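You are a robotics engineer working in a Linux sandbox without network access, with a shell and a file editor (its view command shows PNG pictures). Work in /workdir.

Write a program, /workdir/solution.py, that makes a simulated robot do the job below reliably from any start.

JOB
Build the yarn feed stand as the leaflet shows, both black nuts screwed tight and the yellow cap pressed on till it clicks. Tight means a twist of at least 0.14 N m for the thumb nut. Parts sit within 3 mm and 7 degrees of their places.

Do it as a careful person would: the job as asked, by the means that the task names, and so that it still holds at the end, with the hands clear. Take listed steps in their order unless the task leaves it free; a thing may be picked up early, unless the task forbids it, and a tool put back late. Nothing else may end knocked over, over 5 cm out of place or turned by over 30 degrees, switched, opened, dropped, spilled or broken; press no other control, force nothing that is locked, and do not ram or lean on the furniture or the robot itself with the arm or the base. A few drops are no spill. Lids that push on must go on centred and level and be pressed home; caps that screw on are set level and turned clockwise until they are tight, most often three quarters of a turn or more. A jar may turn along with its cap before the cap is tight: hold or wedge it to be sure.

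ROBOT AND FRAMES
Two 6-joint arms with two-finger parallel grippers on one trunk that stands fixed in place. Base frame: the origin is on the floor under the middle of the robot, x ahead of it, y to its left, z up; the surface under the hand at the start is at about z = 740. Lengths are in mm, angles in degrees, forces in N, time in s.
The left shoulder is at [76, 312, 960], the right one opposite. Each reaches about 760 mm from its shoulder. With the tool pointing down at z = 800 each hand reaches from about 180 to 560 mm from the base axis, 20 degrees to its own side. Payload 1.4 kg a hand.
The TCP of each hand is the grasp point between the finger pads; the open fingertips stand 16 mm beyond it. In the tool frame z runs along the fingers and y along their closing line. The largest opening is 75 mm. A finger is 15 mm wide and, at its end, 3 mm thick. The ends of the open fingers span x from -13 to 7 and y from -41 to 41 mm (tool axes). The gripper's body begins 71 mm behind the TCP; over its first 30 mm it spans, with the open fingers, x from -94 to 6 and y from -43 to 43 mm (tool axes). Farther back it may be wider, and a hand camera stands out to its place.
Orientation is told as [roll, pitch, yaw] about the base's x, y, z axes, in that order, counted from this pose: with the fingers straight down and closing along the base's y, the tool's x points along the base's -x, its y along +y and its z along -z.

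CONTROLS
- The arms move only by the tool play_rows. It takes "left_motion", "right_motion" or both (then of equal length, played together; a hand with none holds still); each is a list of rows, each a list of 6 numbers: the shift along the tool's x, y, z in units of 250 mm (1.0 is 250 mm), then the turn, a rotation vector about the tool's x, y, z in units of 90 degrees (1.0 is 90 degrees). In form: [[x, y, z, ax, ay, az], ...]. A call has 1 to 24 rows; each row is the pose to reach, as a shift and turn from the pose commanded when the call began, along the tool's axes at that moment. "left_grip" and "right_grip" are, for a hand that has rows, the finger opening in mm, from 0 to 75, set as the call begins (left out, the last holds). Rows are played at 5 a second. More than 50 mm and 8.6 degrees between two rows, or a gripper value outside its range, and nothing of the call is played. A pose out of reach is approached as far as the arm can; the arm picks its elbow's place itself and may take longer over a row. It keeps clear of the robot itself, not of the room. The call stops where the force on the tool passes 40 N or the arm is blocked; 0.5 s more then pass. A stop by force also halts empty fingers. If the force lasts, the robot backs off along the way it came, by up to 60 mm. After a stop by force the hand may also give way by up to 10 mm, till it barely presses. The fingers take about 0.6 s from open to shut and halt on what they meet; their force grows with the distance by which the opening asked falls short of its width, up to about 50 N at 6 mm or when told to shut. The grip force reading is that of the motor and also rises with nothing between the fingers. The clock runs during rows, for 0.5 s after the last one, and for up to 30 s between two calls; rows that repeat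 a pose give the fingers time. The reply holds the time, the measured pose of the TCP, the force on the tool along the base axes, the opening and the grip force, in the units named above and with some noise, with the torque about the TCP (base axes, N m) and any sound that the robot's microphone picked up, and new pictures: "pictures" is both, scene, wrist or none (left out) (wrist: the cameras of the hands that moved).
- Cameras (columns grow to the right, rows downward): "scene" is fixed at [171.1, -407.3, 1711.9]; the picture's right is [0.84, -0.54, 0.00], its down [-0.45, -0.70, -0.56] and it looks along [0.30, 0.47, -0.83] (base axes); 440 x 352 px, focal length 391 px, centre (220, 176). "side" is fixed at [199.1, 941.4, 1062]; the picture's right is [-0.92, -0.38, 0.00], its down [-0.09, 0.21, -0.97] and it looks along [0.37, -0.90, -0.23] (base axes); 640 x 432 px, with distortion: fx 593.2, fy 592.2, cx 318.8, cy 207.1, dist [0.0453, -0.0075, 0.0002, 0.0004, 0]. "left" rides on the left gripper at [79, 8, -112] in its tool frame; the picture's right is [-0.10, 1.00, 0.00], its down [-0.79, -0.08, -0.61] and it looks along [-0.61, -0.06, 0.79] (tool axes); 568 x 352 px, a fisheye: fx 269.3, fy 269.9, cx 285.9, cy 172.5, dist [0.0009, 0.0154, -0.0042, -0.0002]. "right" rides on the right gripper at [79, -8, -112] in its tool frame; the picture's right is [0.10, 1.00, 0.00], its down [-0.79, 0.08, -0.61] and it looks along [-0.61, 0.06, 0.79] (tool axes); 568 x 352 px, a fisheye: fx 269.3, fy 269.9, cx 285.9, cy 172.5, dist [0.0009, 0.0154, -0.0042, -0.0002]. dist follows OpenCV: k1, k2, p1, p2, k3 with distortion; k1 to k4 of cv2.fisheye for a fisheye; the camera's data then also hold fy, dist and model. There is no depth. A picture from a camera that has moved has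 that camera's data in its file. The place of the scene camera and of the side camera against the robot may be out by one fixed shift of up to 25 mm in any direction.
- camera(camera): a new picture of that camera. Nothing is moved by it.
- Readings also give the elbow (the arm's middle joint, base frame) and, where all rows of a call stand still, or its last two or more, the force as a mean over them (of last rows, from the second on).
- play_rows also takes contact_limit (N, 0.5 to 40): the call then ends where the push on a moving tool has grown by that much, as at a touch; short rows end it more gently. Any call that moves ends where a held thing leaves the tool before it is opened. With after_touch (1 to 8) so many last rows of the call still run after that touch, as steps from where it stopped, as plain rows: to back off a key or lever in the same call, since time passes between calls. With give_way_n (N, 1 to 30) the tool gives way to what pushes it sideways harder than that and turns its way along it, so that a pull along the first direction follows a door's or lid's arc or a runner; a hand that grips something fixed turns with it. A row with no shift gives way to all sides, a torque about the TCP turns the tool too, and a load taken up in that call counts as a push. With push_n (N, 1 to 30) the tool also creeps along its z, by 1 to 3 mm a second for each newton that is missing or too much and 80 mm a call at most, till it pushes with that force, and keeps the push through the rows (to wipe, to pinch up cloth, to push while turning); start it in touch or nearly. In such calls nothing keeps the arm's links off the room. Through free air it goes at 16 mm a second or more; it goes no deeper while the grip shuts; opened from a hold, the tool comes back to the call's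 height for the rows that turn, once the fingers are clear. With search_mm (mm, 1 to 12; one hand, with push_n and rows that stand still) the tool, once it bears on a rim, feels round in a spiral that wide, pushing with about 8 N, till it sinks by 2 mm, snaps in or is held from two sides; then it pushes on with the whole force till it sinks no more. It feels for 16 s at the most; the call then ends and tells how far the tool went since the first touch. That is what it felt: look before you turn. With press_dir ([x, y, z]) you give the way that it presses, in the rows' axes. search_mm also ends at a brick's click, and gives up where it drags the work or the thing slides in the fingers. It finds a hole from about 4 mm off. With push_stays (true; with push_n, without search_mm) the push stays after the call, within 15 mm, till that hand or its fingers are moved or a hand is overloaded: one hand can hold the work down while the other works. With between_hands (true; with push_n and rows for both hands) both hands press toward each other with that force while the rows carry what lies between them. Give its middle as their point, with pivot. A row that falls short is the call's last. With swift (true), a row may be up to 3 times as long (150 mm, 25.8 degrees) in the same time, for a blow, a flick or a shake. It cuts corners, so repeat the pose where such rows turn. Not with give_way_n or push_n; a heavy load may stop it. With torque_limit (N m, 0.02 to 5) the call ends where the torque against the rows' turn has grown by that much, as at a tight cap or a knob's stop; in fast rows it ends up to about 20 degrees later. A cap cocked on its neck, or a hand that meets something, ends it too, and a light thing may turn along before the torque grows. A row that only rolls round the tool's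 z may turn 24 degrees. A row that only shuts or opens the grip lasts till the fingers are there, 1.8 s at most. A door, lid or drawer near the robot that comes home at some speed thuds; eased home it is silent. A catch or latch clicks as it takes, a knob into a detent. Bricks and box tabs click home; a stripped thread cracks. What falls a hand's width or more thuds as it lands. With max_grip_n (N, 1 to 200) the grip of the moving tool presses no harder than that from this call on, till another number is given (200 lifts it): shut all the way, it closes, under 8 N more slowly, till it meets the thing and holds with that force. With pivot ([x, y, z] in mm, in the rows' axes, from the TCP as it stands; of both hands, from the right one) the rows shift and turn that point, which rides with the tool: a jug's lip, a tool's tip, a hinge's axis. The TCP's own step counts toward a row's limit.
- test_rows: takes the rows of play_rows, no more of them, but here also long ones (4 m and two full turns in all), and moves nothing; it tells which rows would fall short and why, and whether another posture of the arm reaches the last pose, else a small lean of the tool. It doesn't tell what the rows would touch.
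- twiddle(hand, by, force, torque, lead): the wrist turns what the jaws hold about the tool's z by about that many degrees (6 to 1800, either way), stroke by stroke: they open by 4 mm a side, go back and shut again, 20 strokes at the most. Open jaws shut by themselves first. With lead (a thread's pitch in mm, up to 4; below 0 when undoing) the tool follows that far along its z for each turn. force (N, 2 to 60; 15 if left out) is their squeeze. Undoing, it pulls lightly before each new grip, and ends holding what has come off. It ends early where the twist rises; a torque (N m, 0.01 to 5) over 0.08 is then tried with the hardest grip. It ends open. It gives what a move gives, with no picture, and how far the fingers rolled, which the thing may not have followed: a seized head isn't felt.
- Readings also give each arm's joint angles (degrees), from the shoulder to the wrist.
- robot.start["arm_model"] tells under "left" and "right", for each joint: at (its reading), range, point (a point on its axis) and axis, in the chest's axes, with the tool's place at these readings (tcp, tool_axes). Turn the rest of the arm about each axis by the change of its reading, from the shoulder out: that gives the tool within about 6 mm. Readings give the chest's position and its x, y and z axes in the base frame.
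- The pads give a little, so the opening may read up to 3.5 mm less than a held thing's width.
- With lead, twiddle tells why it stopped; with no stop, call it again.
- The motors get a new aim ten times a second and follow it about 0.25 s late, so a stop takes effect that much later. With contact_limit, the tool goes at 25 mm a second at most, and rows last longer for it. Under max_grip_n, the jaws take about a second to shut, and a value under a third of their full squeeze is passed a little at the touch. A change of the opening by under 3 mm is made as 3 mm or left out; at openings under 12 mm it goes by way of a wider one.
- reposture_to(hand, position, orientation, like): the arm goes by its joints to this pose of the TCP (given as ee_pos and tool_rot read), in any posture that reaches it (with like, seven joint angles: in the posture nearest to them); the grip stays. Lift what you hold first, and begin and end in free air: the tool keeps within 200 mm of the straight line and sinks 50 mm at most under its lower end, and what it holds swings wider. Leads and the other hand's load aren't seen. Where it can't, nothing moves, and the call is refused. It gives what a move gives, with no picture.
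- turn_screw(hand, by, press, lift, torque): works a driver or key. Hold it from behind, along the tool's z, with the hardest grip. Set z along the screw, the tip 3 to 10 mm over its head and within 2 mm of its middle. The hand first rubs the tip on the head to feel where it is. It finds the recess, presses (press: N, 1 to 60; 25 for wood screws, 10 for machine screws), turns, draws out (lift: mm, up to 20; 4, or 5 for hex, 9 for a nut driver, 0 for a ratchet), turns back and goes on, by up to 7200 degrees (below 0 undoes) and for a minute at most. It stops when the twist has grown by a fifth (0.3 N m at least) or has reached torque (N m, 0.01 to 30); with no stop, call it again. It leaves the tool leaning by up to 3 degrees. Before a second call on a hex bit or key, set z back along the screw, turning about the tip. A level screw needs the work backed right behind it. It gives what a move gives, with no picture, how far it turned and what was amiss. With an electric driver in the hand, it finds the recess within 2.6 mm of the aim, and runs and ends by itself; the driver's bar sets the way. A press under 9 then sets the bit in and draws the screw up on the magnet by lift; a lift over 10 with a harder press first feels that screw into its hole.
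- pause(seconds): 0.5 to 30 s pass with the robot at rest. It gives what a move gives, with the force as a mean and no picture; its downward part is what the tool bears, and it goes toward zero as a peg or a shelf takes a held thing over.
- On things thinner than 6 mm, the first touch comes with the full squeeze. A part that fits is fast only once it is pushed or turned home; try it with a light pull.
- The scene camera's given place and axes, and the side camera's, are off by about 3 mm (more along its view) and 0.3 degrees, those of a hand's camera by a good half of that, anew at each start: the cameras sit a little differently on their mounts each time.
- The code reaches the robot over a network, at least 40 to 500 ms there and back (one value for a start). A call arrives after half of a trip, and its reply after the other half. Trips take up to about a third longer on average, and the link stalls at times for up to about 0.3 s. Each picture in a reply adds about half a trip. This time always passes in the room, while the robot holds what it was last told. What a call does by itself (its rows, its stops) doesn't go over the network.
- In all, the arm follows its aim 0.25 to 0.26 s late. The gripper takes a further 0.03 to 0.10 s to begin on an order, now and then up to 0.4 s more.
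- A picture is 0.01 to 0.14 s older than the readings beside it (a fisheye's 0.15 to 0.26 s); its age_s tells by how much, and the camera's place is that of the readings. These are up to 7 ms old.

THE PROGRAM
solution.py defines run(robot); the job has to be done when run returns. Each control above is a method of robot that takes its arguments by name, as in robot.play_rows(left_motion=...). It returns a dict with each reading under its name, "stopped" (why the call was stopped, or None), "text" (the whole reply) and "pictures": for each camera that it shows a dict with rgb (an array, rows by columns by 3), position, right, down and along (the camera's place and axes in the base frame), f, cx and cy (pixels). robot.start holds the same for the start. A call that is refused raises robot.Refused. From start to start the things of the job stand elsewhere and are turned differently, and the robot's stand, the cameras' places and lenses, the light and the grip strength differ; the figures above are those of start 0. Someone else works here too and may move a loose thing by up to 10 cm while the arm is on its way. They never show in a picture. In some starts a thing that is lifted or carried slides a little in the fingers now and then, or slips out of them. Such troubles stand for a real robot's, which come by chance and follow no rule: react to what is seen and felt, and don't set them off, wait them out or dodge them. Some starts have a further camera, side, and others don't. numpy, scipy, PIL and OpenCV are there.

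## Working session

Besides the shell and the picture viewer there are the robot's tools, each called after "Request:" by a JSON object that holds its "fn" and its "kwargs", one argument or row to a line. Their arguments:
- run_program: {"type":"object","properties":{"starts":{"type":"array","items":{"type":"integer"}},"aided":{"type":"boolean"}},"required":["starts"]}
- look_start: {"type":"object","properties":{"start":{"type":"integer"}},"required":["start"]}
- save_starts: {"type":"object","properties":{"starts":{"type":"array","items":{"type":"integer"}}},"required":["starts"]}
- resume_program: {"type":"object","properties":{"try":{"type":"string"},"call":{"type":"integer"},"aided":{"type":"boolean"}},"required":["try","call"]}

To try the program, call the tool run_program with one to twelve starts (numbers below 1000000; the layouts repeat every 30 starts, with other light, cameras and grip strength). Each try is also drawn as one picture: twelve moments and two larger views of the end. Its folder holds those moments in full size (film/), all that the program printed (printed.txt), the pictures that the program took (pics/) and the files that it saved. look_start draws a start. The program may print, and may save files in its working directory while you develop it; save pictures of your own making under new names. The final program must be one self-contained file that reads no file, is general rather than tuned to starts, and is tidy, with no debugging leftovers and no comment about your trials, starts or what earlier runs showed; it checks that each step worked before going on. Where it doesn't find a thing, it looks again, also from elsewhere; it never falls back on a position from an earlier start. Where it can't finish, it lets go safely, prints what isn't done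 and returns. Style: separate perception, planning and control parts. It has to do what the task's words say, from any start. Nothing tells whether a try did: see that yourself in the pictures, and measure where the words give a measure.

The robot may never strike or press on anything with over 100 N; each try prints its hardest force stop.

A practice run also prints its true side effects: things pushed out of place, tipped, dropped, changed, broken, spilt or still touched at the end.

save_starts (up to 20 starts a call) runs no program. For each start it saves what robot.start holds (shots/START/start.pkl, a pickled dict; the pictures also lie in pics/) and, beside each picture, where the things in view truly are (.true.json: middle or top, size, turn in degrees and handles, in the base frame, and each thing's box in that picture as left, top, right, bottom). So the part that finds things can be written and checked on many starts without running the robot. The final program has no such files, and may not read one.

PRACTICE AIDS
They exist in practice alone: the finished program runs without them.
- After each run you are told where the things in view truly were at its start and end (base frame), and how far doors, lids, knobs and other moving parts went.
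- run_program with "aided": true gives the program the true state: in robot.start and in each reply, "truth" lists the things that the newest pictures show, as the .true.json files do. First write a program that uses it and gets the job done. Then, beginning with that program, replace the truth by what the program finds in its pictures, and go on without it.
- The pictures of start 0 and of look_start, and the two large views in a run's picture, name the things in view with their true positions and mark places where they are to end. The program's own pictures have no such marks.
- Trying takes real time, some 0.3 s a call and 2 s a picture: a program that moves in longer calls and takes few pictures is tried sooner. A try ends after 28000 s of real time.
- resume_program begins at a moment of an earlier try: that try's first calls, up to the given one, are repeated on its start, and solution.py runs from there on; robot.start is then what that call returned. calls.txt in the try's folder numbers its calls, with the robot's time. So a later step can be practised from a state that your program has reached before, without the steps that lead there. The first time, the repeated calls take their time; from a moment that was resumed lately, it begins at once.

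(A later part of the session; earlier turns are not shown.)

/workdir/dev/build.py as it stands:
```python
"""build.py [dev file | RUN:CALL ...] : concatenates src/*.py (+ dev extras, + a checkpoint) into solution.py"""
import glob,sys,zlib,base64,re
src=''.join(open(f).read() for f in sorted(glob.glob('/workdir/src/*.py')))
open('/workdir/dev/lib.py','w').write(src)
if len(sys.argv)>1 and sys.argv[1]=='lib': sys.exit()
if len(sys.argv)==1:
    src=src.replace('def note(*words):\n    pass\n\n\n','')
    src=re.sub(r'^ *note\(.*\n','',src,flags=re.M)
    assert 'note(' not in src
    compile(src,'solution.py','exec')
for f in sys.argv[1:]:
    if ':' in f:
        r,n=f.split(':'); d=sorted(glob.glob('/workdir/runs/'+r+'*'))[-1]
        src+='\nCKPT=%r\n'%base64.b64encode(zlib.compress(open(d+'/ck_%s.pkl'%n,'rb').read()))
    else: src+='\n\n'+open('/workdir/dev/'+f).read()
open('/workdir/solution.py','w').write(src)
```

```bash
cd /workdir; sed -n 640,740p src/c_perception.py; cat src/e_control.py
```

```text
        if len(rays) < 15:
            return []
        rays = rays[RANDOM.integers(len(rays), size=5000)]
        yaws, points = RANDOM.uniform(0, period, len(rays)), apply(posture, RANDOM.choice(shape.inside, len(rays)))
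        points, heights = (rotation(np.outer(yaws, UP)) @ points[..., None])[..., 0], TABLE_Z
        for _ in range(2):
            places = camera[:3, 3] + rays * ((heights + points[:, 2] - camera[2, 3]) / rays[:, 2])[:, None] - points
            heights = self.support(places) if loose else heights
        frames = upright(places, yaws)[(places[:, 0] > 150) & (places[:, 0] < 880) & (np.abs(places[:, 1]) < 600)]
        merit, found = rate(frames, 40), []
        while len(found) < 6 and len(merit) and merit.max() > 0.2:
            best = first = frames[merit.argmax()]
            for scale in (0.2, 0.1, 0.05):
                steps = RANDOM.normal(0, scale, (150, 3)) * [shape.size, shape.size, 1.5 * bool(period)]
                tries = best @ upright(steps * [1, 1, 0], steps[:, 2])
                best = tries[rate(tries, 120).argmax()]
            found.append(best @ posture)
            for frame in (first, best):
                near = np.linalg.norm(frames[:, :3, 3] - frame[:3, 3], axis=1) < max(12, 0.4 * shape.size)
                merit[near & (frames[:, :3, 0] @ frame[:3, 0] > (0 if period > np.pi else -2))] = 0
        return found

    def free(self, thing, frame):
        """Whether the thing would stand clear of all known things there."""
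        points = apply(frame, thing.shape.inside)
        return all((solid.distance(apply(invert(place), points)) < 0).mean() < 0.1
                   for place, solid in self.solids([other for other in self.things if thing in (other, other.parent)]))

    def discover(self, thing, view):
        """Looks all over the view for a thing whose place is not known; a lost one may lean or have toppled."""
        shape, rated, guesses = thing.shape, [], []
        for posture in shape.postures[:1 if thing.last_seen is None else None]:
            for frame in self.candidates(shape, posture, view, thing.kind not in FIXTURES):
                guesses.append((frame, shape.sliding(frame, 60, 7 * DEG), 0.04 * toppled(frame)))
                if thing.last_seen is not None and thing.kind not in FIXTURES and not toppled(frame):
                    guesses.append((shift(z=3) @ frame, guesses[-1][1] + shape.leaning(), 0.08))
        for frame, cov, handicap in guesses:
            thing.put(None, frame, cov)
            match = self.match(thing, view)
            match.sighted(2 + shape.size / 18)
            for _ in range(2):
                if match.fit().contrast < 0.4 or match.edge_share > 0.85:
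                    break
            if match.convincing() and self.free(thing, view.hand.camera @ match.frame):
                rated.append((match.edge_share + match.contrast / 2 - handicap, frame, cov, match))
        thing.known = False
        if rated:
            _, frame, cov, match = max(rated, key=lambda entry: entry[0])
            thing.put(None, frame, cov)
            thing.only_from = view.hand.camera[:3, 3] if shape.size < 100 else None
            self.accept(thing, match)
        return thing.known

    def discover_in_seat(self, thing, view):
        """Looks for a thing on or in what has last carried it. The mast starts in its block."""
        if thing.last_seat and thing.last_seat[0].known:
            carrier, local, place = thing.last_seat
            thing.put(carrier, local, spread(0.3, DEG))
            if thing.last_seen is not None:
                match = self.match(thing, view, thing.play()).fit()
                thing.known = match.confirmed() and match.length > 3 * thing.shape.size and match.edge_share > 0.75
                if thing.known:
                    thing.place = place
                    thing.loosen(thing.play())
                    self.accept(thing, match)
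        return thing.known

    def relocate(self, fixture, view):
        """A fixture that does not show where it stood may have been moved; if it is not found, it stays."""
        frame, state = fixture.local, (self.belief.mean.copy(), self.belief.cov.copy())
        found = self.discover(fixture, view)
        if not found:
            fixture.local, fixture.known, (self.belief.mean, self.belief.cov) = frame, True, state
        return found

    def survey(self, views, at_hand=None):
        """Tracks what is known and looks for the rest. Tells for each thing what tracking has given."""
        seen = {}
        for thing in self.things:
            if thing.known:
                showing = [view for view in views if self.in_sight(thing, view)]
                seen[thing] = self.track(thing, showing)
                if (thing is at_hand or thing.held_by()) and self.realign(thing, showing):
                    seen[thing] = self.track(thing, showing)
        for view in views:
            for thing in seen:
                if thing.kind in FIXTURES and seen[thing] is False:
                    seen[thing] = self.relocate(thing, view)
            seen.update(dict.fromkeys(self.discover_all(view), True))
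        return seen

    def discover_all(self, view):
        """Looks for the missing things, first for what the parts may lie on; gives those found."""
        missing = [thing for thing in self.things if not thing.known]
        for kind in KIT:
            for thing in self.all(kind):
                if not (thing.known or self.discover_in_seat(thing, view)
                        or thing.shape.colour and self.discover(thing, view)):
                    break
        return [thing for thing in missing if thing.known]


# ======================================================================================
# Control
# ======================================================================================

class Arm:
    """Moves one arm by joint angles. Each joint trails its aim by its friction, which is allowed for."""

    ROW_UNITS = np.repeat([250.0, np.pi / 2], 3)
    LAG = np.radians([0.35, 1.3, 0.75, 0.8, 0.65, 0.55])
    STIFFNESS = np.array([80.0, 80.0, 80.0, 10.0, 10.0, 10.0])  # N m per radian
    SHOULDER = np.eye(6)[1]

    def __init__(self, rig, side):
        self.rig, self.side = rig, side
        self.hand, self.plan = rig.world.hands[side], Planner(rig.world, side)
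        self.chain = self.hand.chain
        self.command, self.aim, self.uplift = read_tool(rig.robot.start, side), self.chain.rest, np.zeros(6)
        self.read(rig.robot.start)
        # Every fine move ends with the joints running in these senses; the trim makes up for what they still trail.
        self.senses, self.trim = np.array([self.plan.outward, 1, -1, -1, self.plan.outward, 1]), np.zeros(6)

    def read(self, reply):
        self.joint_angles = reply[self.side + "_joint angles"]
        self.measured = read_tool(reply, self.side)
        joints = self.chain.solve(self.measured, np.radians(self.joint_angles)[Chain.JOINTS])[0]
        self.hand.moved(joints, self.aim, reply[self.side + "_gripper_width"])
        self.force = np.array(reply.get(self.side + "_mean force", reply[self.side + "_ft_force"]))
        self.torque = np.array(reply[self.side + "_wrist_torque"])

    def lag(self, joints):
        """How far the joints trail a moving aim; the shoulder's friction grows with the arm's stretch."""
        return np.where(self.SHOULDER, 3 * DEG * max(0.3, self.hand.levers(joints)[1]), self.LAG)

    def pushing(self, joints, point, force):
        """How far the aim has to lie beyond the joints for a point of the tool to push with this force."""
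        return np.asarray(force) @ self.chain.jacobian(joints, point)[:3] / 1000 / self.STIFFNESS

    def carrying(self, joints):
        """What is added to the aim to bear the held thing's weight."""
        if not (thing := self.rig.world.held(self.hand)):
            return np.zeros(6)
        middle = apply(invert(self.hand.pose) @ thing.pose, thing.shape.centre)
        return self.pushing(joints, middle, WEIGHTS.get(thing.kind, 0) * UP)

    def play(self, aims, opening=None, **options):
        """Plays one row for each of the joint aims, or more where one would be too long. Tells why it stopped."""
        if opening is not None:
            options[self.side + "_grip"] = float(np.clip(opening, 0, 75))
        scale, uplift = 3 if options.get("swift") else 1, self.carrying(aims[-1])
        aims = self.plan.steps([self.aim + self.uplift - uplift, *aims], 46 * scale, 8 * DEG * scale, least=1)
        for first in range(0, len(aims), 24):
            part = aims[first:first + 24]
            tools = self.chain.forward(part + uplift)
            options[self.side + "_motion"] = (untwist(invert(self.command) @ tools) / self.ROW_UNITS).tolist()
            reply = self.rig.play_rows(**options)
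            self.command, self.aim, self.uplift = tools[-1], part[-1], uplift
            self.rig.read(reply)
            if reply["stopped"] or "out of reach" in reply["text"]:
                for arm in self.rig.arms.values():
                    arm.regain()
                stopped = reply["stopped"] or "a pose was out of reach"
                held_by_friction = "blocked" in stopped and np.abs(aims[-1] - self.hand.joints).max() < 3 * DEG
                return None if held_by_friction else stopped
        return None

    def regain(self):
        """After a call that has ended early the commanded pose is unknown, so it is set to the measured one."""
        self.command, self.aim, self.uplift = self.measured, self.hand.joints, np.zeros(6)
        turn = Rotation.from_matrix(self.measured[:3, :3] @ TOOL_DOWN).as_euler("xyz", degrees=True)
        with suppress(self.rig.robot.Refused):
            self.rig.read(self.rig.robot.reposture_to(hand=self.side, position=self.measured[:3, 3].tolist(),
                                                      orientation=turn.tolist(), like=list(self.joint_angles)))

    def check(self, stopped):
        if stopped:
            raise Trouble(f"the {self.side} arm did not finish a move: {stopped}")

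    def follow(self, corners, pace=35.0, rest=2, **options):
        """Runs the aim through the corners at so many mm a row."""
        path = list(self.plan.steps([self.aim, *corners], pace, min(pace / 5, 7) * DEG))
        self.check(self.play(path + path[-1:] * rest, **options))

    def leading(self, start, end):
        """The aim that takes the joints from the start to the end against their friction."""
        return end + self.lag(end) * np.clip((end - start) / (0.4 * DEG), -1, 1)

    def travel(self, goal, opening=None):
        """Sets the fingers and follows a clear route, slowly where it is near things, since fast joints stray."""
        if opening is not None and abs(opening - self.hand.opening) > 3:
            if self.plan.in_fingers_way(opening):
                self.travel(self.plan.home())
            self.grip(opening)
        legs = [(a, b) for a, b in pairwise([self.hand.joints] + self.plan.route(goal)) if np.abs(b - a).max() > 1e-6]
        aims = self.plan.steps([self.aim] * 2 + [self.leading(a, b) for a, b in legs], 8.5, 1.7 * DEG)
        rows = np.cumsum(1 / np.clip(self.plan.clearance(aims) // 11, 1, 4))
        self.follow(aims[np.diff(np.ceil(rows), append=np.inf) > 0])

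    def grip(self, opening, **options):
        self.play([self.aim] * 2, opening, **options)

    def run_in(self, goal, point=(0, 0, 0)):
        """A turn of every joint, each in its usual sense, that brings a point of the tool straight down."""
        slope = self.chain.jacobian(goal, point)[:3] * self.senses * DEG * np.array([[2.0], [2.0], [0.25]])
        usual = [0.7, 3.2, 1.0, 1.0, 1.3, 1.2]
        fit = lsq_linear(np.vstack([slope, np.eye(6)]), np.r_[0, 0, -6, usual], (0.6, 5))
        return fit.x * self.senses * DEG

    def settle(self, goal, point=(0, 0, 0), learn=True, **options):
        """Backs off upward and runs in to the goal, always alike, so that the joints trail alike."""
        lag = self.senses * self.lag(goal)
        back, end = goal - self.run_in(goal, point) - lag, goal + lag + self.trim
        path = list(self.plan.steps([self.aim, back], 22, 4 * DEG)) + [back] * 2
        path += list(np.linspace(back, end, 7)[1:]) + [end] * 2 + [goal + (end - goal) / 3] * 2
        self.check(self.play(path, **options))
        if learn and np.abs(goal - self.hand.joints).max() < 1.5 * DEG:
            self.trim = np.clip(self.trim + 0.3 * (goal - self.hand.joints), -0.6 * DEG, 0.6 * DEG)

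    def ease(self, **options):
        """Takes the strain off the arm where it stands."""
        self.follow([self.hand.joints], pace=15, **options)

    def reach(self, tool):
        """The readings at which a fine move leaves the tool truly at this pose."""
        slack = -np.clip(self.senses * self.LAG + self.trim, -0.45 * DEG, 0.45 * DEG)
        joints, reached = self.plan.solve(tool, slack=slack, reserve=0.4)
        if not reached:
            raise Trouble(f"a pose is out of the {self.side} arm's reach")
        return joints

    def trace(self, tools, rest=2, **options):
        """Plays one row for each of these poses of the tool."""
        joints = [self.hand.joints]
        for tool in tools:
            joints.append(self.plan.solve(tool, joints[-1], self.hand.slack)[0])
        aims = [self.leading(joints[max(0, i - 2)], joints[i]) for i in range(1, len(joints))]
        first = joints[0] + 0.7 * (aims[min(1, len(aims) - 1)] - joints[min(2, len(aims))])
        path = list(self.plan.steps([self.aim, first], 25, 7 * DEG)) + aims
        return self.play(path + path[-1:] * rest, **options)

    def glide(self, tool, pace=10.0, **options):
        """Takes the tool along a straight line to a nearby pose."""
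        way = untwist(invert(self.hand.pose) @ tool)
        count = int(max(np.linalg.norm(way[:3]) / pace, np.linalg.norm(way[3:]) / (4 * DEG))) + 1
        self.check(self.trace(self.hand.pose @ twist(np.outer(np.arange(1, count + 1) / count, way)), **options))

    def orbit(self, axis, grip, start, end, step=12 * DEG, **options):
        """Turns a grip about the z of a frame, from one yaw to another, slowing toward both ends."""
        times = np.linspace(0, 1, int(abs(end - start) / step) + 3)[1:]
        yaws = start + (end - start) * (times - 0.7 * np.sin(2 * np.pi * times) / (2 * np.pi))
        return self.trace(axis @ upright([0, 0, 0], yaws) @ grip, swift=True, **options)

    def steer(self, tool, **options):
        """Glides to a pose and then makes up for what the joints have trailed."""
        self.glide(tool, **options)
        for _ in range(2):
            if np.linalg.norm((tool - self.hand.pose)[:3, 3]) > 3:
                joints, goal = self.hand.joints, self.plan.solve(tool, self.hand.joints, self.hand.slack)[0]
                aims = np.array([self.aim + goal - joints, self.leading(joints, goal)])
                self.follow([np.where(goal > joints, aims.max(0), aims.min(0))], pace=10)

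    def rise(self, height):
        self.steer(shift(z=height) @ self.hand.pose, pace=7.0)

    def back_off(self, length):
        self.glide(self.hand.pose @ shift(z=-length))

    def swing(self, point):
        """How a point of the base frame that rides with the tool moves as the shoulder alone turns downward."""
        return self.chain.jacobian(self.hand.joints, apply(invert(self.hand.pose), point))[:3, 1]

    def dip(self, angle):
        """Turns the shoulder alone; the other joints' friction keeps them where they are."""
        self.follow([self.hand.joints + (angle + self.lag(self.hand.joints)) * self.SHOULDER], pace=3.0)

    def bearing_down(self, point, force):
        """The aim with which a point of the base frame, riding with the tool, presses with this force."""
        joints, local = self.hand.joints, apply(invert(self.hand.pose), point)
        return joints + self.lag(joints) * self.SHOULDER + self.pushing(joints, local, force)

    def rub(self, point, towards, press, widest):
        """Bears down lightly at a point while a growing force to the side goes round, to feel for a way in."""
        turns = np.arange(21) * 2 * np.pi / 7 + RANDOM.uniform(0, 2 * np.pi)
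        sizes = np.linspace(0.4, 1, len(turns)) * widest
        forces = np.c_[sizes * np.cos(turns), sizes * np.sin(turns), np.full(len(turns), -press)]
        joints = self.hand.joints
        centring = self.plan.solve(shift(*(towards - point)[:2]) @ self.hand.pose, joints, self.hand.slack)[0] - joints
        aims = list(self.bearing_down(point, np.vstack([forces, [[0, 0, -press]], [[0, 0, -0.5]] * 2])) + centring)
        self.check(self.play(aims, swift=True))


class Rig:
    """The robot with both arms and the picture of the world that its readings and cameras feed."""

    def __init__(self, robot):
        self.robot, self.world = robot, World(robot.start)
        self.arms = {side: Arm(self, side) for side in self.world.hands}
        self.clicks = 0

    def other(self, arm):
        return next(other for other in self.arms.values() if other is not arm)

    def play_rows(self, **arguments):
        try:
            return self.robot.play_rows(**arguments)
        except self.robot.Refused as refusal:
            raise Trouble(f"a move was refused: {refusal}") from refusal

    def read(self, reply):
        for arm in self.arms.values():
            arm.read(reply)
        self.clicks += any(sound in reply.get("heard", "") for sound in ("click", "snap"))

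    def views(self, *arms):
        """Pictures from these hands, taken once they are at rest."""
        reply = self.play_rows(pictures="wrist", **{arm.side + "_motion": [[0.0] * 6] * 2 for arm in arms})
        self.read(reply)
        return [View(reply["pictures"][arm.side], arm.hand) for arm in arms]

    def look(self, *arms, at_hand=None):
        """Updates the world. Gives True for things seen, False for those that should have been."""
        return self.world.survey(self.views(*arms), at_hand)
```

```bash
cd /workdir; sed -n 1,340p src/f_job.py
```

```text
# ======================================================================================
# Job
# ======================================================================================

def note(*words):
    pass


class Job:
    """The leaflet's steps. Each is tried several times, and looked at before the next begins."""

    RESISTING, TIGHT = 0.15, 0.28  # N m as read; the wrist's own friction makes up to 0.1 of it

    def __init__(self, robot):
        self.rig = Rig(robot)
        self.world, self.arms = self.rig.world, self.rig.arms
        self.base, self.mast = self.world.one("base"), self.world.one("mast")
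        self.steps = self.leaflet()

    def leaflet(self):
        """The steps in their order: the kind of part, the side it is taken from, its place, how it is fitted."""
        def pair(kind, name, spots, mouth, rest, fit):
            return [(kind, side, Place(f"{side} {name}", side, self.base, spots[side], mouth, rest), fit)
                    for side in spots]

        steps, height = [], COLLAR_TOP + 0.4
        for kind in ("tension disc", "wax ring", "brass weight"):
            steps += pair(kind, "post", POSTS, POST_TOP, height, self.drop_on)
            height += SHAPES[kind].height + 0.3
        steps += pair("thumb nut", "post", POSTS, POST_TOP, SHAFT_TOP, self.screw_on)
        steps += pair("cone seat", "spindle", SPINDLES, SPINDLE_TOP, PLATE_TOP + 0.8, self.drop_on)
        for kind, side, source in (("red cone", "left", "right"), ("blue cone", "right", "left")):
            place = Place(f"{side} spindle", side, self.base, SPINDLES[side], SPINDLE_TOP, PLATE_TOP + 12.5)
            steps.append((kind, source, place, self.drop_on))
        socket = Place("socket", "right", self.base, SOCKET, SOCKET_TOP, PLATE_TOP + 1)
        tenon = Place("mast", "right", self.mast, (0, 0), TENON_TOP, MAST_SHOULDER, PIN_TOP)
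        pin = Place("mast", "right", self.mast, (0, 0), PIN_TOP, TENON_TOP)
        return steps + [("mast", "right", socket, self.drop_on), ("guide bar", "left", tenon, self.lay_on),
                        ("cap", "right", pin, self.press_on)]

    def build(self):
        self.survey()
        while self.steps:
            self.carry_out(*self.steps[0])
            self.steps.pop(0)

    def carry_out(self, kind, side, place, fit):
        last = None
        for _ in range(12):
            try:
                if last:
                    self.recover(place, keep=None if isinstance(last, BadGrip) else kind)
                return fit(self.choose(kind, side, place), place)
            except Trouble as trouble:
                print(f"{kind}: {trouble}")
                last = trouble
        raise Trouble(f"the {kind} could not be fitted")

    def recover(self, place, keep=None):
        """After a trouble, frees the hands, notes what they have lost, and puts down all but the kind to keep."""
        for arm in self.arms.values():
            arm.ease()
            thing = self.world.held(arm.hand)
            if thing and thing.slipped_out():
                arm.grip(handling_of(thing).opening)
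                if np.linalg.norm(place.offset(thing)[:2]) < 8 and place.height(thing) < place.tip + 10:
                    self.lodge(thing, place, place.rest)
                else:
                    thing.lose()
            elif thing:
                for _ in range(4):
                    if self.world.room_round(thing, thing.pose) < 12:
                        arm.rise(22)
            lost = [thing.last_seen for thing in self.world.things if not thing.known and thing.last_seen is not None]
            near_lost = any(np.linalg.norm(point - arm.hand.pose[:3, 3]) < 180 for point in lost)
            if not self.world.held(arm.hand) and (near_lost or arm.plan.clearance(arm.hand.joints[None])[0] < 15):
                arm.grip(max(arm.hand.opening + 16, 42))
                arm.back_off(45)
        for arm in self.arms.values():
            if (thing := self.world.held(arm.hand)) and thing.kind != keep:
                self.put_down(arm, thing)

    def leave(self):
        """Stands down what the hands still hold, and takes them clear."""
        if any(thing.held_by() for thing in self.world.things):
            with suppress(Trouble):
                self.recover(self.steps[0][2])
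        for arm in self.arms.values():
            with suppress(Trouble):
                self.retire(arm)

    def retire(self, *arms):
        for arm in arms:
            if np.abs(arm.hand.joints - arm.plan.home()).max() > 5 * DEG:
                arm.travel(arm.plan.home())

    # ---------------------------------------------------------------- finding

    def survey(self):
        for yaw, tilt, x, y in ((0, 0, 290, 220), (-20, 8, 410, 120)):
            for arm in self.arms.values():
                side = arm.plan.outward
                tool = upright([x, y * side, TABLE_Z + 220], yaw * side * DEG) @ pose(tilted(tilt * DEG), [0, 0, 0])
                arm.travel(arm.reach(tool), opening=0)
                self.rig.look(arm)
        self.retire(*self.arms.values())

    def search(self):
        """Looks over the table until all things are known, beginning where a missing one was last seen."""
        things = self.world.things
        spots = [np.array([x, y, TABLE_Z]) for x in (330, 500, 670) for y in range(-400, 401, 160)]
        missing = [thing for thing in things if not thing.known]
        last = [np.r_[thing.last_seen[:2], TABLE_Z] for thing in missing if thing.last_seen is not None]
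        spots.sort(key=lambda spot: np.linalg.norm(spot - (last + [[500, 0, TABLE_Z]])[0]))
        for spot in last + spots:
            self.verify()
            if all(thing.known for thing in things):
                return
            note("search", [thing.kind for thing in things if not thing.known], spot)
            self.look_over(spot, distance=300)
        self.verify()

    def verify(self):
        """Looks from elsewhere at what has been seen only once, and forgets it unless it is there."""
        for thing in self.world.things:
            for distance in (220, 280):
                if thing.known and thing.only_from is not None:
                    note("verify", thing.kind, thing.pose[:3, 3])
                    self.look_over(thing.pose[:3, 3], distance=distance, across=thing.pose[:3, 3] - thing.only_from)
            if thing.known and thing.only_from is not None:
                self.world.forget(thing)

    def look_over(self, spot, **wishes):
        arm = self.nearest_arm(spot)
        self.retire(self.rig.other(arm))
        self.view(arm, spot, height=170, **wishes)
        self.rig.look(arm)

    def nearest_arm(self, point):
        return self.arms["left" if point[1] > 0 else "right"]

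    def choose(self, kind, side, place):
        """The part of this kind that is in hand or at the place, or else the loose one farthest to this side."""
        for thing in self.world.all(kind):
            if thing.held_by() or thing.place is place:
                return thing
        self.search()
        loose = [thing for thing in self.world.all(kind) if thing.loose()]
        if not (loose and self.base.known):
            raise Trouble(f"no {kind if self.base.known else 'base'} is to be seen")
        return max(loose, key=lambda thing: thing.pose[1, 3] * self.arms[side].plan.outward)

    def view(self, arm, target, **wishes):
        """Turns a hand's camera on the target; empty fingers are shut, to be out of the way."""
        arm.travel(arm.plan.viewpoint(target, **wishes), opening=0)

    def watch(self, arm, target):
        """Brings the other hand's camera to where it sees the target across this hand's line of sight."""
        self.view(self.rig.other(arm), target, across=target - arm.hand.camera[:3, 3])

    def look_at_held(self, arm, thing, carrier=None):
        """Finds out how the thing lies in the fingers now, and against what it is to go on; it may have slid."""
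        seen, carrier_seen = False, not carrier
        if carrier:
            carrier.nudged()
        for attempt, share in enumerate((0.1, 0.1, 1.0, 2.0)):
            if attempt:
                self.watch(arm, thing.pose[:3, 3])
            thing.loosen(thing.play() * share)
            sights = self.rig.look(*self.arms.values())
            seen, carrier_seen = sights.get(thing), carrier_seen or sights.get(carrier)
            note("held", thing.kind, seen, carrier_seen, untwist(invert(arm.hand.pose) @ thing.pose)[:3], arm.hand.opening, round(thing.doubt(carrier or arm.hand), 2))
            if seen and carrier_seen and (not carrier or thing.doubt(carrier) < 1.2):
                return
        if not seen:
            raise BadGrip(f"the {thing.kind} is not to be made out in the fingers")
        if not carrier_seen:
            raise Trouble(f"the {carrier.kind} is not to be made out")

    # ---------------------------------------------------------------- taking

    def taker(self, thing, place=None, limit=np.inf):
        """An arm, a handling and a grip to take the thing with and to bring it to the place, or None."""
        arms, options = sorted(self.arms.values(), key=lambda arm: -arm.plan.outward * thing.pose[1, 3]), []
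        for rank, (handling, arm) in enumerate(product(handlings_of(thing), arms)):
            if not any(cost < rank + 1 for cost, *_ in options):
                grip, cost = arm.plan.grasp(thing, handling, place)
                options.append((cost + rank, arm, handling, grip))
        cost, *best = min(options, key=lambda option: option[0])
        note("taker", [round(option[0], 1) for option in options])
        return best if cost < limit else None

    def fetch(self, thing, place=None):
        """Takes the thing with an arm that can also bring it to its place, and gives that arm."""
        if thing.held_by():
            return self.arms[thing.held_by().side]
        for _ in range(4):
            if found := self.taker(thing, place):
                arm, handling, grip = found
                note("plan", arm.side, thing.kind, round(np.arccos(-grip[2, 2]) / DEG))
                self.retire(self.rig.other(arm))
                self.approach(arm, thing, handling, grip)
                self.take(arm, thing, handling)
                return arm
            if self.taker(thing):
                self.move_aside(thing, thing, place)
            else:
                self.move_aside(self.obstacle(thing), thing)
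        raise Trouble(f"the {thing.kind} is out of reach")

    def obstacle(self, wanted):
        """The loose thing without which the wanted one could be taken."""
        loose = [thing for thing in self.world.things if thing.loose() and thing is not wanted]
        for thing in sorted(loose, key=lambda thing: np.linalg.norm((thing.pose - wanted.pose)[:3, 3])):
            with thing.supposed(shift()):
                if self.taker(wanted):
                    return thing
        wanted.lose()
        raise Trouble(f"the {wanted.kind} is out of reach")

    def move_aside(self, thing, wanted, place=None):
        """Stands the thing on a spot where the wanted one can then be taken, at ease if that can be."""
        def helps(frame, limit):
            with thing.supposed(frame):
                return self.taker(wanted, place, limit)

        for limit, spot in product((6, np.inf), bare_spots(self.world, thing)[:60]):
            if (all(helps(shift(x, y) @ spot.resting, limit) for x, y in product((-25, 25), repeat=2))
                    and self.taker(thing, spot)):
                note("aside", thing.kind, spot.resting[:3, 3])
                return self.set_down(self.fetch(thing, spot), thing, spot)
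        raise Trouble(f"there is no better spot for the {thing.kind}")

    def approach(self, arm, thing, handling, grip):
        """Brings the open fingers round the thing."""
        def look(needed):
            before = {other: other.pose for other in [thing, *self.world.tall_round(thing)]}
            seen = self.rig.look(arm, at_hand=thing).get(thing)
            if thing.known and (seen is False or needed and not seen):
                thing.lose()
            for other, frame in before.items():
                if not other.known or np.linalg.norm((other.pose - frame)[:3, 3]) > 25:
                    raise Trouble(f"the {other.kind} is not where it was")

        goal = arm.reach(thing.pose @ grip)
        run_ins = np.interp(-(thing.pose @ grip)[2, 2], [0.25, 0.65], [1.3, 2.5])  # a level camera has to be low
        arm.travel(goal - run_ins * arm.run_in(goal), opening=handling.opening)
        look(needed=True)
        for _ in range(4):
            down = arm.swing(apply(thing.pose @ grip, FINGERTIP))
            above = shift(*(down / down[2] * (5 if handling.grounded else 0)))
            arm.settle(arm.reach(above @ thing.pose @ grip))
            look(needed=False)
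            miss = (invert(above @ thing.pose @ grip) @ arm.hand.pose)[:3, 3]
            note("take", thing.kind, miss)
            if np.linalg.norm(miss) > 15:
                arm.ease()
                arm.back_off(45)
                self.look_over(thing.pose[:3, 3], distance=300)
                raise Trouble(f"the hand does not get down to the {thing.kind}")
            if np.linalg.norm(miss) < (3 if handling.grounded else 2):
                break
        if handling.grounded:
            arm.dip(0.7 * DEG + 8 / -down[2])

    def take(self, arm, thing, handling):
        """Shuts the fingers on the thing and lifts it."""
        hand = arm.hand
        arm.grip(0, max_grip_n=handling.squeeze)
        hand.strained()
        turn = askew(thing, hand.pose)
        if abs(turn) > 6 * DEG:
            pivot = shift(*apply(hand.pose, FINGERTIP))
            thing.put(None, pivot @ upright([0, 0, 0], turn) @ invert(pivot) @ thing.pose, spread((4, 4, 0.5), DEG))
        thing.loosen(thing.shape.sliding(thing.pose, 2, 4 * DEG) + spread(0, (0.3 * DEG, 0.3 * DEG, 0)))
        seen = self.rig.look(arm).get(thing)
        note("  shut", seen, hand.opening, (invert(hand.pose) @ thing.pose)[:3, 3])
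        if not (thing.known and abs(hand.opening - handling.width + 1) < 4):
            raise Trouble(f"the fingers did not get the {thing.kind}")
        thing.centred_in(hand)
        if handling.grounded and thing.shape.rests_flat(thing.pose):
            hand.touches(FINGERTIP, thing.shape.ground(thing.pose))
        thing.pass_to(hand)
        start = hand.pose
        for height in (10, 22, 40) if thing is self.mast else (20,):
            arm.steer(shift(z=height) @ start, pace=7.0)
            note("  lifted", (hand.pose - start)[:3, 3], untwist(invert(start) @ hand.pose)[3:] / DEG)
        hand.strained()

    def spot_for(self, arm, thing, grips):
        """A bare spot on which the arm can stand the thing with one of these grips, or None."""
        for spot in bare_spots(self.world, thing):
            frames = turned(thing.shape, spot.resting)
            if arm.plan.placing_cost(frames, grips, spot, handling_of(thing).opening).min() < 3:
                return spot
        return None

    def put_down(self, arm, thing):
        """Stands the held thing on the table, if there is a spot for it; a finger under it is first taken away."""
        if by_faces(thing) and (spot := self.spot_for(self.rig.other(arm), thing, BAR_BY_SIDES.grips)):
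            with suppress(BadGrip):
                self.pass_on(arm, thing, BAR_BY_SIDES, spot)
            arm = self.arms[thing.held_by().side]
        if spot := self.spot_for(arm, thing, [invert(thing.pose) @ arm.hand.pose]):
            self.set_down(arm, thing, spot)

    def set_down(self, arm, thing, spot):
        frame = spot.resting @ arm.plan.facing(thing, handling_of(thing), spot)
        self.retire(self.rig.other(arm))
        self.hover(arm, thing, shift(z=12) @ frame)
        with suppress(BadGrip):
            self.look_at_held(arm, thing)
        self.bring(arm, thing, shift(z=6) @ frame)
        self.bring(arm, thing, shift(z=-3) @ frame, learn=False)
        note("set down", (invert(frame) @ thing.pose)[:3, 3], round(lean_of(thing.pose) / DEG, 1))
        thing.put(None, frame, thing.shape.sliding(frame, 3, 3 * DEG))
        self.let_go(arm, handling_of(thing).opening)
        arm.back_off(35)
        if not self.rig.look(*self.arms.values()).get(thing):
            thing.lose()
            raise Trouble(f"the {thing.kind} does not stand where it was put")

    # ---------------------------------------------------------------- fitting

    def holding(self, arm, thing, frame):
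        return arm.reach(frame @ invert(thing.pose) @ arm.hand.pose)

    def hover(self, arm, thing, frame):
        goal = self.holding(arm, thing, frame)
        arm.travel(goal - arm.run_in(goal))

    def bring(self, arm, thing, frame, **options):
        """A fine move that brings the held thing straight down to this pose."""
        arm.settle(self.holding(arm, thing, frame), (invert(arm.hand.pose) @ thing.pose)[:3, 3], **options)

    def present(self, arm, thing, place, facing):
        """Holds the thing just over its place, with both cameras on it."""
        self.retire(self.rig.other(arm))
```

```bash
cd /workdir; sed -n 341,650p src/f_job.py
```

```text
        self.hover(arm, thing, place.frame(place.tip + 8) @ facing)
        self.watch(arm, place.frame(place.tip)[:3, 3])
        self.look_at_held(arm, thing)
        self.bring(arm, thing, place.frame(place.tip + 6) @ facing)
        self.look_at_held(arm, thing, place.carrier)

    def engage(self, arm, thing, place, facing, depth=6.0, enough=3.0):
        """Brings the thing's foot past the tip of its place, feeling round where it lands on the rim."""
        def entered():
            past = place.tip - place.height(thing)
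            if 0.3 * enough < past < enough + 2:
                place.carrier.nudged()
                arm.hand.strained()
                self.rig.look(*self.arms.values())
            note("   entered?", place.offset(thing)[:2], round(past, 1), round(place.tip - place.height(thing), 1), arm.force)
            return place.tip - place.height(thing) > enough

        trim = np.zeros(3)
        for attempt in range(1, 13):
            aim = rotation(attempt * 45 * DEG * UP) @ [2.2 * (attempt > 3 and attempt % 2 == 0), 0, 0]
            self.bring(arm, thing, place.frame(place.tip - depth) @ shift(*aim + trim) @ facing, learn=False)
            if entered():
                return
            trim = np.clip(trim + (aim - place.offset(thing)) * [0.5, 0.5, 0], -3, 3)
            for widest in (2.0, 2.6):
                arm.rub(thing.pose[:3, 3], apply(place.frame(0), aim), 1.5, widest)
                if entered():
                    return
            self.bring(arm, thing, place.frame(place.tip + 6) @ facing)
            if attempt % 2 == 0:
                self.watch(arm, place.frame(place.tip)[:3, 3])
            self.look_at_held(arm, thing, place.carrier)
        raise BadGrip(f"the {thing.kind} does not go on")

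    def lower(self, arm, thing, place, facing):
        """Takes the thing down its axis until it rests or goes no farther."""
        stride = 12
        for _ in range(6):
            height = place.offset(thing)[2]
            goal = place.frame(place.rest + max(height - stride, -2.5)) @ facing
            arm.glide(goal @ invert(thing.pose) @ arm.hand.pose, pace=6)
            note("   lower", place.offset(thing), arm.force)
            if place.offset(thing)[2] > max(4, height - stride + 6):
                arm.rub(thing.pose[:3, 3], place.frame(0)[:3, 3], 2.5, 2.0)
                note("   rub", place.offset(thing), arm.force)
            if place.offset(thing)[2] < 3 or place.offset(thing)[2] > height - 6:
                return
            stride = 28

    def lodge(self, thing, place, height):
        """From now on the thing belongs to its place, and is expected at this height on its axis."""
        yaw = yaw_of(invert(place.frame(0)) @ thing.pose) if thing.kind == "guide bar" else 0.0
        thing.put(place.carrier, upright([*place.at, height], wrap(yaw, np.pi)),
                  spread((0.4, 0.4, 1.0), (DEG, DEG, 2 * DEG * (thing.kind == "guide bar"))))
        thing.place, thing.seated, thing.last_seat = place, False, (place.carrier, thing.local, place)

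    def check_on(self, arm, thing, place, leeway):
        """Makes sure by sight that the held thing is on its axis and may be let go."""
        arm.ease()
        arm.hand.strained()
        self.look_at_held(arm, thing, place.carrier)
        note("check on", place.offset(thing))
        if np.linalg.norm(place.offset(thing)) > leeway:
            raise Trouble(f"the {thing.kind} has not gone on")

    def let_go(self, arm, opening):
        arm.ease()
        arm.grip(opening)
        arm.hand.strained()

    def confirm(self, arm, thing, place, leeway=3.0):
        """Makes sure by sight that the thing is on its axis, level, and down to within the leeway."""
        place.carrier.nudged()
        for _ in range(4):
            seen = self.rig.look(*self.arms.values()).get(thing)
            note("confirm", seen, place.offset(thing), round(lean_of(thing.pose) / DEG, 1))
            if seen and (np.abs(place.offset(thing)) < (4, 4, leeway)).all() and lean_of(thing.pose) < 7 * DEG:
                thing.seated = True
                return
            target = apply(thing.pose, thing.shape.centre)
            self.retire(self.rig.other(arm))
            self.view(arm, target)
            self.watch(arm, target)
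        thing.lose()
        raise Trouble(f"the {thing.kind} does not sit on the {place.name}")

    def drop_on(self, thing, place):
        """Fits a part that slides home by its own weight."""
        arm, handling = self.nearest_arm(thing.pose[:3, 3]), handling_of(thing)
        if thing.place is not place:
            arm = self.fetch(thing, place)
            facing = arm.plan.facing(thing, handling, place)
            self.present(arm, thing, place, facing)
            self.engage(arm, thing, place, facing)
            self.lower(arm, thing, place, facing)
            if thing is self.mast:
                self.check_on(arm, thing, place, leeway=8)
            self.lodge(thing, place, place.rest)
            self.let_go(arm, handling.opening)
            arm.back_off(30)
        self.confirm(arm, thing, place)

    # ---------------------------------------------------------------- the nuts

    def screw_on(self, nut, place):
        arm, handling = self.arms[place.side], handling_of(nut)
        if nut.place is place:
            self.confirm(arm, nut, place, leeway=9)
        else:
            arm = self.fetch(nut, place)
            self.start_thread(arm, nut, place, handling)
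        self.run_down(arm, nut, place, handling)
        arm.back_off(30)
        self.confirm(arm, nut, place)

    def start_thread(self, arm, nut, place, handling):
        held = invert(nut.pose) @ arm.hand.pose
        _, start, end = arm.plan.stroke(place.frame(place.mouth), [held], handling.opening)
        facing = upright([0, 0, 0], (start + 2 * end) / 3 if start - end < 90 * DEG else (start + end) / 2 + 20 * DEG)
        self.present(arm, nut, place, facing)
        self.engage(arm, nut, place, facing, depth=4.5, enough=1.5)
        self.retire(self.rig.other(arm))
        height, grip = place.height(nut), invert(nut.pose) @ arm.hand.pose
        self.lodge(nut, place, height)
        arm.check(arm.orbit(place.frame(height - 4), grip, end + wrap(yaw_of(facing) - end), end, 8 * DEG))
        self.let_go(arm, handling.opening)

    def run_down(self, arm, nut, place, handling):
        """Turns the nut stroke by stroke until it is tight."""
        grip, start, end = arm.plan.stroke(place.frame(place.rest), handling.grips, handling.opening)
        note("stroke", round(np.arccos(-grip[2, 2]) / DEG), round((start - end) / DEG))
        height, turned, unseen = place.height(nut), 0.0, 2 * np.pi
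        if np.linalg.norm((arm.hand.pose - nut.pose)[:3, 3]) > 20:
            self.retire(self.rig.other(arm))
            goal = arm.reach(place.frame(height) @ upright([0, 0, 0], start) @ grip)
            arm.travel(goal - 2.5 * arm.run_in(goal), opening=handling.opening)
            self.rig.look(arm)
            arm.settle(arm.reach(place.frame(height) @ upright([0, 0, 0], start) @ grip))
        while turned < 10 * 2 * np.pi:
            self.regrip(arm, place.frame(height), grip, start)
            if unseen > 1.9 * np.pi:
                nut.loosen(spread((0.2, 0.2, 1.5), 0))
                if self.rig.look(arm).get(nut):
                    height, unseen = place.height(nut), 0.0
                note("  nut at", round(height, 2), unseen)
            self.pinch(arm, handling, 30)
            resists = self.turn(arm, place.frame(height - 1), grip, start, end, height < place.rest + 2)
            arm.grip(handling.opening)
            turned, unseen = turned + start - end, unseen + start - end
            height -= THREAD_PITCH * (start - end) / (2 * np.pi)
            due, height = height < place.rest - 0.5, max(height, place.rest)
            self.lodge(nut, place, height)
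            if resists or due:
                self.regrip(arm, place.frame(height), grip, (start + end) / 2 + 15 * DEG)
                if self.tighten(arm, place.frame(height), handling):
                    return
        raise Trouble("the nut does not get tight")

    def regrip(self, arm, axis, grip, yaw):
        """Takes the open fingers back round the nut."""
        now = invert(axis) @ arm.hand.pose
        start = yaw + wrap(np.arctan2(-now[0, 1], now[1, 1]) - yaw + 80 * DEG) - 80 * DEG
        goal = axis @ upright([0, 0, 0], yaw) @ grip
        off = untwist(invert(axis @ upright([0, 0, 0], start) @ grip) @ arm.hand.pose)
        if np.linalg.norm(off[:3]) > 5 or np.linalg.norm(off[3:]) > 4 * DEG:
            arm.glide(axis @ upright([0, 0, 4], start) @ grip)
        arm.check(arm.orbit(axis @ shift(z=1), grip, start, yaw, 14 * DEG))
        for _ in range(3):
            note("  back", (invert(goal) @ arm.hand.pose)[:3, 3])
            if np.linalg.norm((invert(goal) @ arm.hand.pose)[:3, 3]) < 3.2:
                return
            arm.settle(arm.reach(goal))

    def pinch(self, arm, handling, squeeze):
        arm.grip(0, max_grip_n=squeeze)
        if abs(arm.hand.opening - handling.width + 1) > 4:
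            arm.grip(handling.opening)
            raise Trouble("the fingers have shut on nothing")

    def turn(self, arm, axis, grip, start, end, wary):
        """One stroke; a wary one goes in short stages and ends where the nut resists. Tells whether it did."""
        for a, b in pairwise(np.linspace(start, end, 5 if wary else 2)):
            stopped = arm.orbit(axis, grip, a, b)
            astray = (invert(axis @ upright([0, 0, 0], b) @ grip) @ arm.hand.pose)[:3, 3]
            note("  turned", round(b / DEG), arm.torque[2], astray, arm.hand.opening)
            if stopped or (wary and (arm.torque[2] > self.RESISTING or np.linalg.norm(astray) > 6)):
                return True
        return False

    def tighten(self, arm, axis, handling):
        """Twists with the hardest grip, a little more at a time so that the thread is safe. Tells if it holds."""
        self.pinch(arm, handling, 200)
        joints, grip, twists = arm.hand.joints, invert(axis) @ arm.hand.pose, []
        for ahead in np.arange(1.2, 9, 0.5) * DEG:
            goal = arm.plan.solve(axis @ upright([0, 0, 0], -ahead) @ grip, joints, arm.hand.slack)[0]
            arm.check(arm.play([arm.leading(joints, goal)] * 3))
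            twists.append(arm.torque[2])
            if len(twists) > 1 and min(twists[-2:]) > self.TIGHT or len(twists) > 5 and max(twists) < self.RESISTING:
                break
        note("  tighten", np.array(twists))
        arm.grip(handling.opening)
        return np.median(twists[-3:]) > self.TIGHT - 0.03

    # ---------------------------------------------------------------- the bar and the cap

    def pass_on(self, giver, bar, handling, place):
        """The other hand takes the bar over, with a grip that can bring it to the place."""
        taker = self.rig.other(giver)
        frame, grip = taker.plan.meeting(giver.plan, bar, handling, place)
        note("meeting", frame[:3, 3], round(yaw_of(frame) / DEG), untwist(grip))
        self.retire(taker)
        giver.travel(self.holding(giver, bar, frame))
        taker.travel(taker.reach(bar.pose @ grip @ shift(z=-55)), opening=60)
        self.look_at_held(giver, bar)
        if taker.hand.opening < 50:  # it has been away, with its fingers shut, for a better view
            taker.travel(taker.reach(bar.pose @ grip @ shift(z=-55)), opening=60)
        for back in (25, 0, 0, 0):
            taker.steer(bar.pose @ grip @ shift(z=-back))
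            self.rig.look(*self.arms.values())
            miss = untwist(invert(bar.pose @ grip) @ taker.hand.pose)
            note("  reach", miss[:3], miss[3:] / DEG)
            if np.linalg.norm(miss[:3]) < 3.5:
                break
        taker.grip(0, max_grip_n=handling.squeeze)
        note("  shut", taker.hand.opening)
        if abs(taker.hand.opening - handling.width) > 4:
            taker.grip(60)
            taker.back_off(45)
            raise Trouble("the second hand did not get the bar")
        giver.grip(44)
        bar.pass_to(taker.hand)
        bar.put(taker.hand, invert(grip), bar.play() / 2)
        giver.back_off(40)
        if not by_faces(bar):  # a level hand can back off no farther, and may still lie along the bar
            taker.steer(shift(*45 * giver.hand.pose[:3, 2]) @ taker.hand.pose)
        taker.hand.strained()
        self.look_at_held(taker, bar)
        return taker

    def lay_on(self, bar, place):
        """The bar is taken by its sides, but only held by its faces can it reach the mast's top."""
        arm = self.nearest_arm(bar.pose[:3, 3])
        if bar.place is not place:
            arm = self.fetch(bar)
            if not by_faces(bar):
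                arm = self.pass_on(arm, bar, BAR_BY_FACES, place)
            facing = arm.plan.facing(bar, BAR_BY_FACES, place)
            self.present(arm, bar, place, facing)
            self.engage(arm, bar, place, facing)
            self.find_tenon(arm, bar, place, facing)
            self.lower(arm, bar, place, facing)
            self.check_on(arm, bar, place, leeway=6)
            self.lodge(bar, place, place.rest)
            self.let_go(arm, BAR_BY_FACES.opening)
            arm.back_off(45)
        self.confirm(arm, bar, place)

    def find_tenon(self, arm, bar, place, facing):
        """With the pin through the bar's hole, feels round until the hole drops over the tenon."""
        for attempt in range(12):
            arm.glide(place.frame(place.mouth - 4) @ facing @ invert(bar.pose) @ arm.hand.pose, pace=4)
            note("   tenon", place.offset(bar)[:2], round(place.mouth - place.height(bar), 1), arm.force)
            if place.height(bar) > place.mouth - 3:
                arm.rub(bar.pose[:3, 3], place.frame(0)[:3, 3], 1.5, (2.0, 2.6, 3.2)[attempt % 3])
                note("   rub", place.offset(bar)[:2], round(place.mouth - place.height(bar), 1), arm.force)
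            if place.height(bar) < place.mouth - 3:
                return
            if attempt % 3 == 2:
                self.look_at_held(arm, bar, place.carrier)
        raise Trouble("the bar does not go over the tenon")

    def press_on(self, cap, place):
        arm, handling, clicks = self.arms[place.side], handling_of(cap), self.rig.clicks
        if cap.place is place:
            self.confirm(arm, cap, place, leeway=5)
            grip, _ = arm.plan.grasp(cap, handling)
            self.retire(self.rig.other(arm))
            self.approach(arm, cap, handling, grip)
        else:
            arm = self.fetch(cap, place)
            facing = arm.plan.facing(cap, handling, place)
            self.present(arm, cap, place, facing)
            self.engage(arm, cap, place, facing)
        point = cap.pose[:3, 3]
        self.pinch(arm, handling, 200)
        for force in range(4, 33, 2):
            stopped = arm.play(arm.plan.steps([arm.aim, arm.bearing_down(point, [0, 0, -force])], 8, 3 * DEG))
            note("  press", force, arm.force, arm.torque)
            if self.rig.clicks > clicks or stopped and "blocked" not in stopped:
                break
        if self.rig.clicks == clicks and cap.held_by():
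            self.check_on(arm, cap, place, leeway=4)
        self.lodge(cap, place, place.rest)
        self.let_go(arm, handling.opening)
        arm.rise(8)
        arm.back_off(30)
        self.confirm(arm, cap, place)
        if self.rig.clicks == clicks:
            raise Trouble("the cap has not clicked")


def run(robot):
    job = Job(robot)
    try:
        job.build()
    except Trouble as trouble:
        print(f"Giving up: {trouble}.")
        for kind, _, place, _ in job.steps:
            print(f"Not done: {kind} on the {place.name}.")
    job.leave()
```

```bash
cd /workdir; python3 dev/build.py harness.py exp12.py; cp -r src tmp/src_036; cat dev/exp12.py | head -30
```

```text
STEPS=range(15)
_co=Job.carry_out
def _carry(self,kind,side,place,fit): checkpoint(self,kind+' '+side); return _co(self,kind,side,place,fit)
Job.carry_out=_carry
_init=Trouble.__init__
def _ti(self,*a): note('TROUBLE',*a); _init(self,*a)
Trouble.__init__=_ti
def experiment(robot):
    if CKPT: j=restore()
    else:
        j=Job(robot); j.survey(); j.steps=[j.steps[i] for i in STEPS]
    try:
        while j.steps:
            j.carry_out(*j.steps[0]); j.steps.pop(0)
        note('DONE')
    except Trouble as t: print('GAVE UP',t)
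    j.leave()
```

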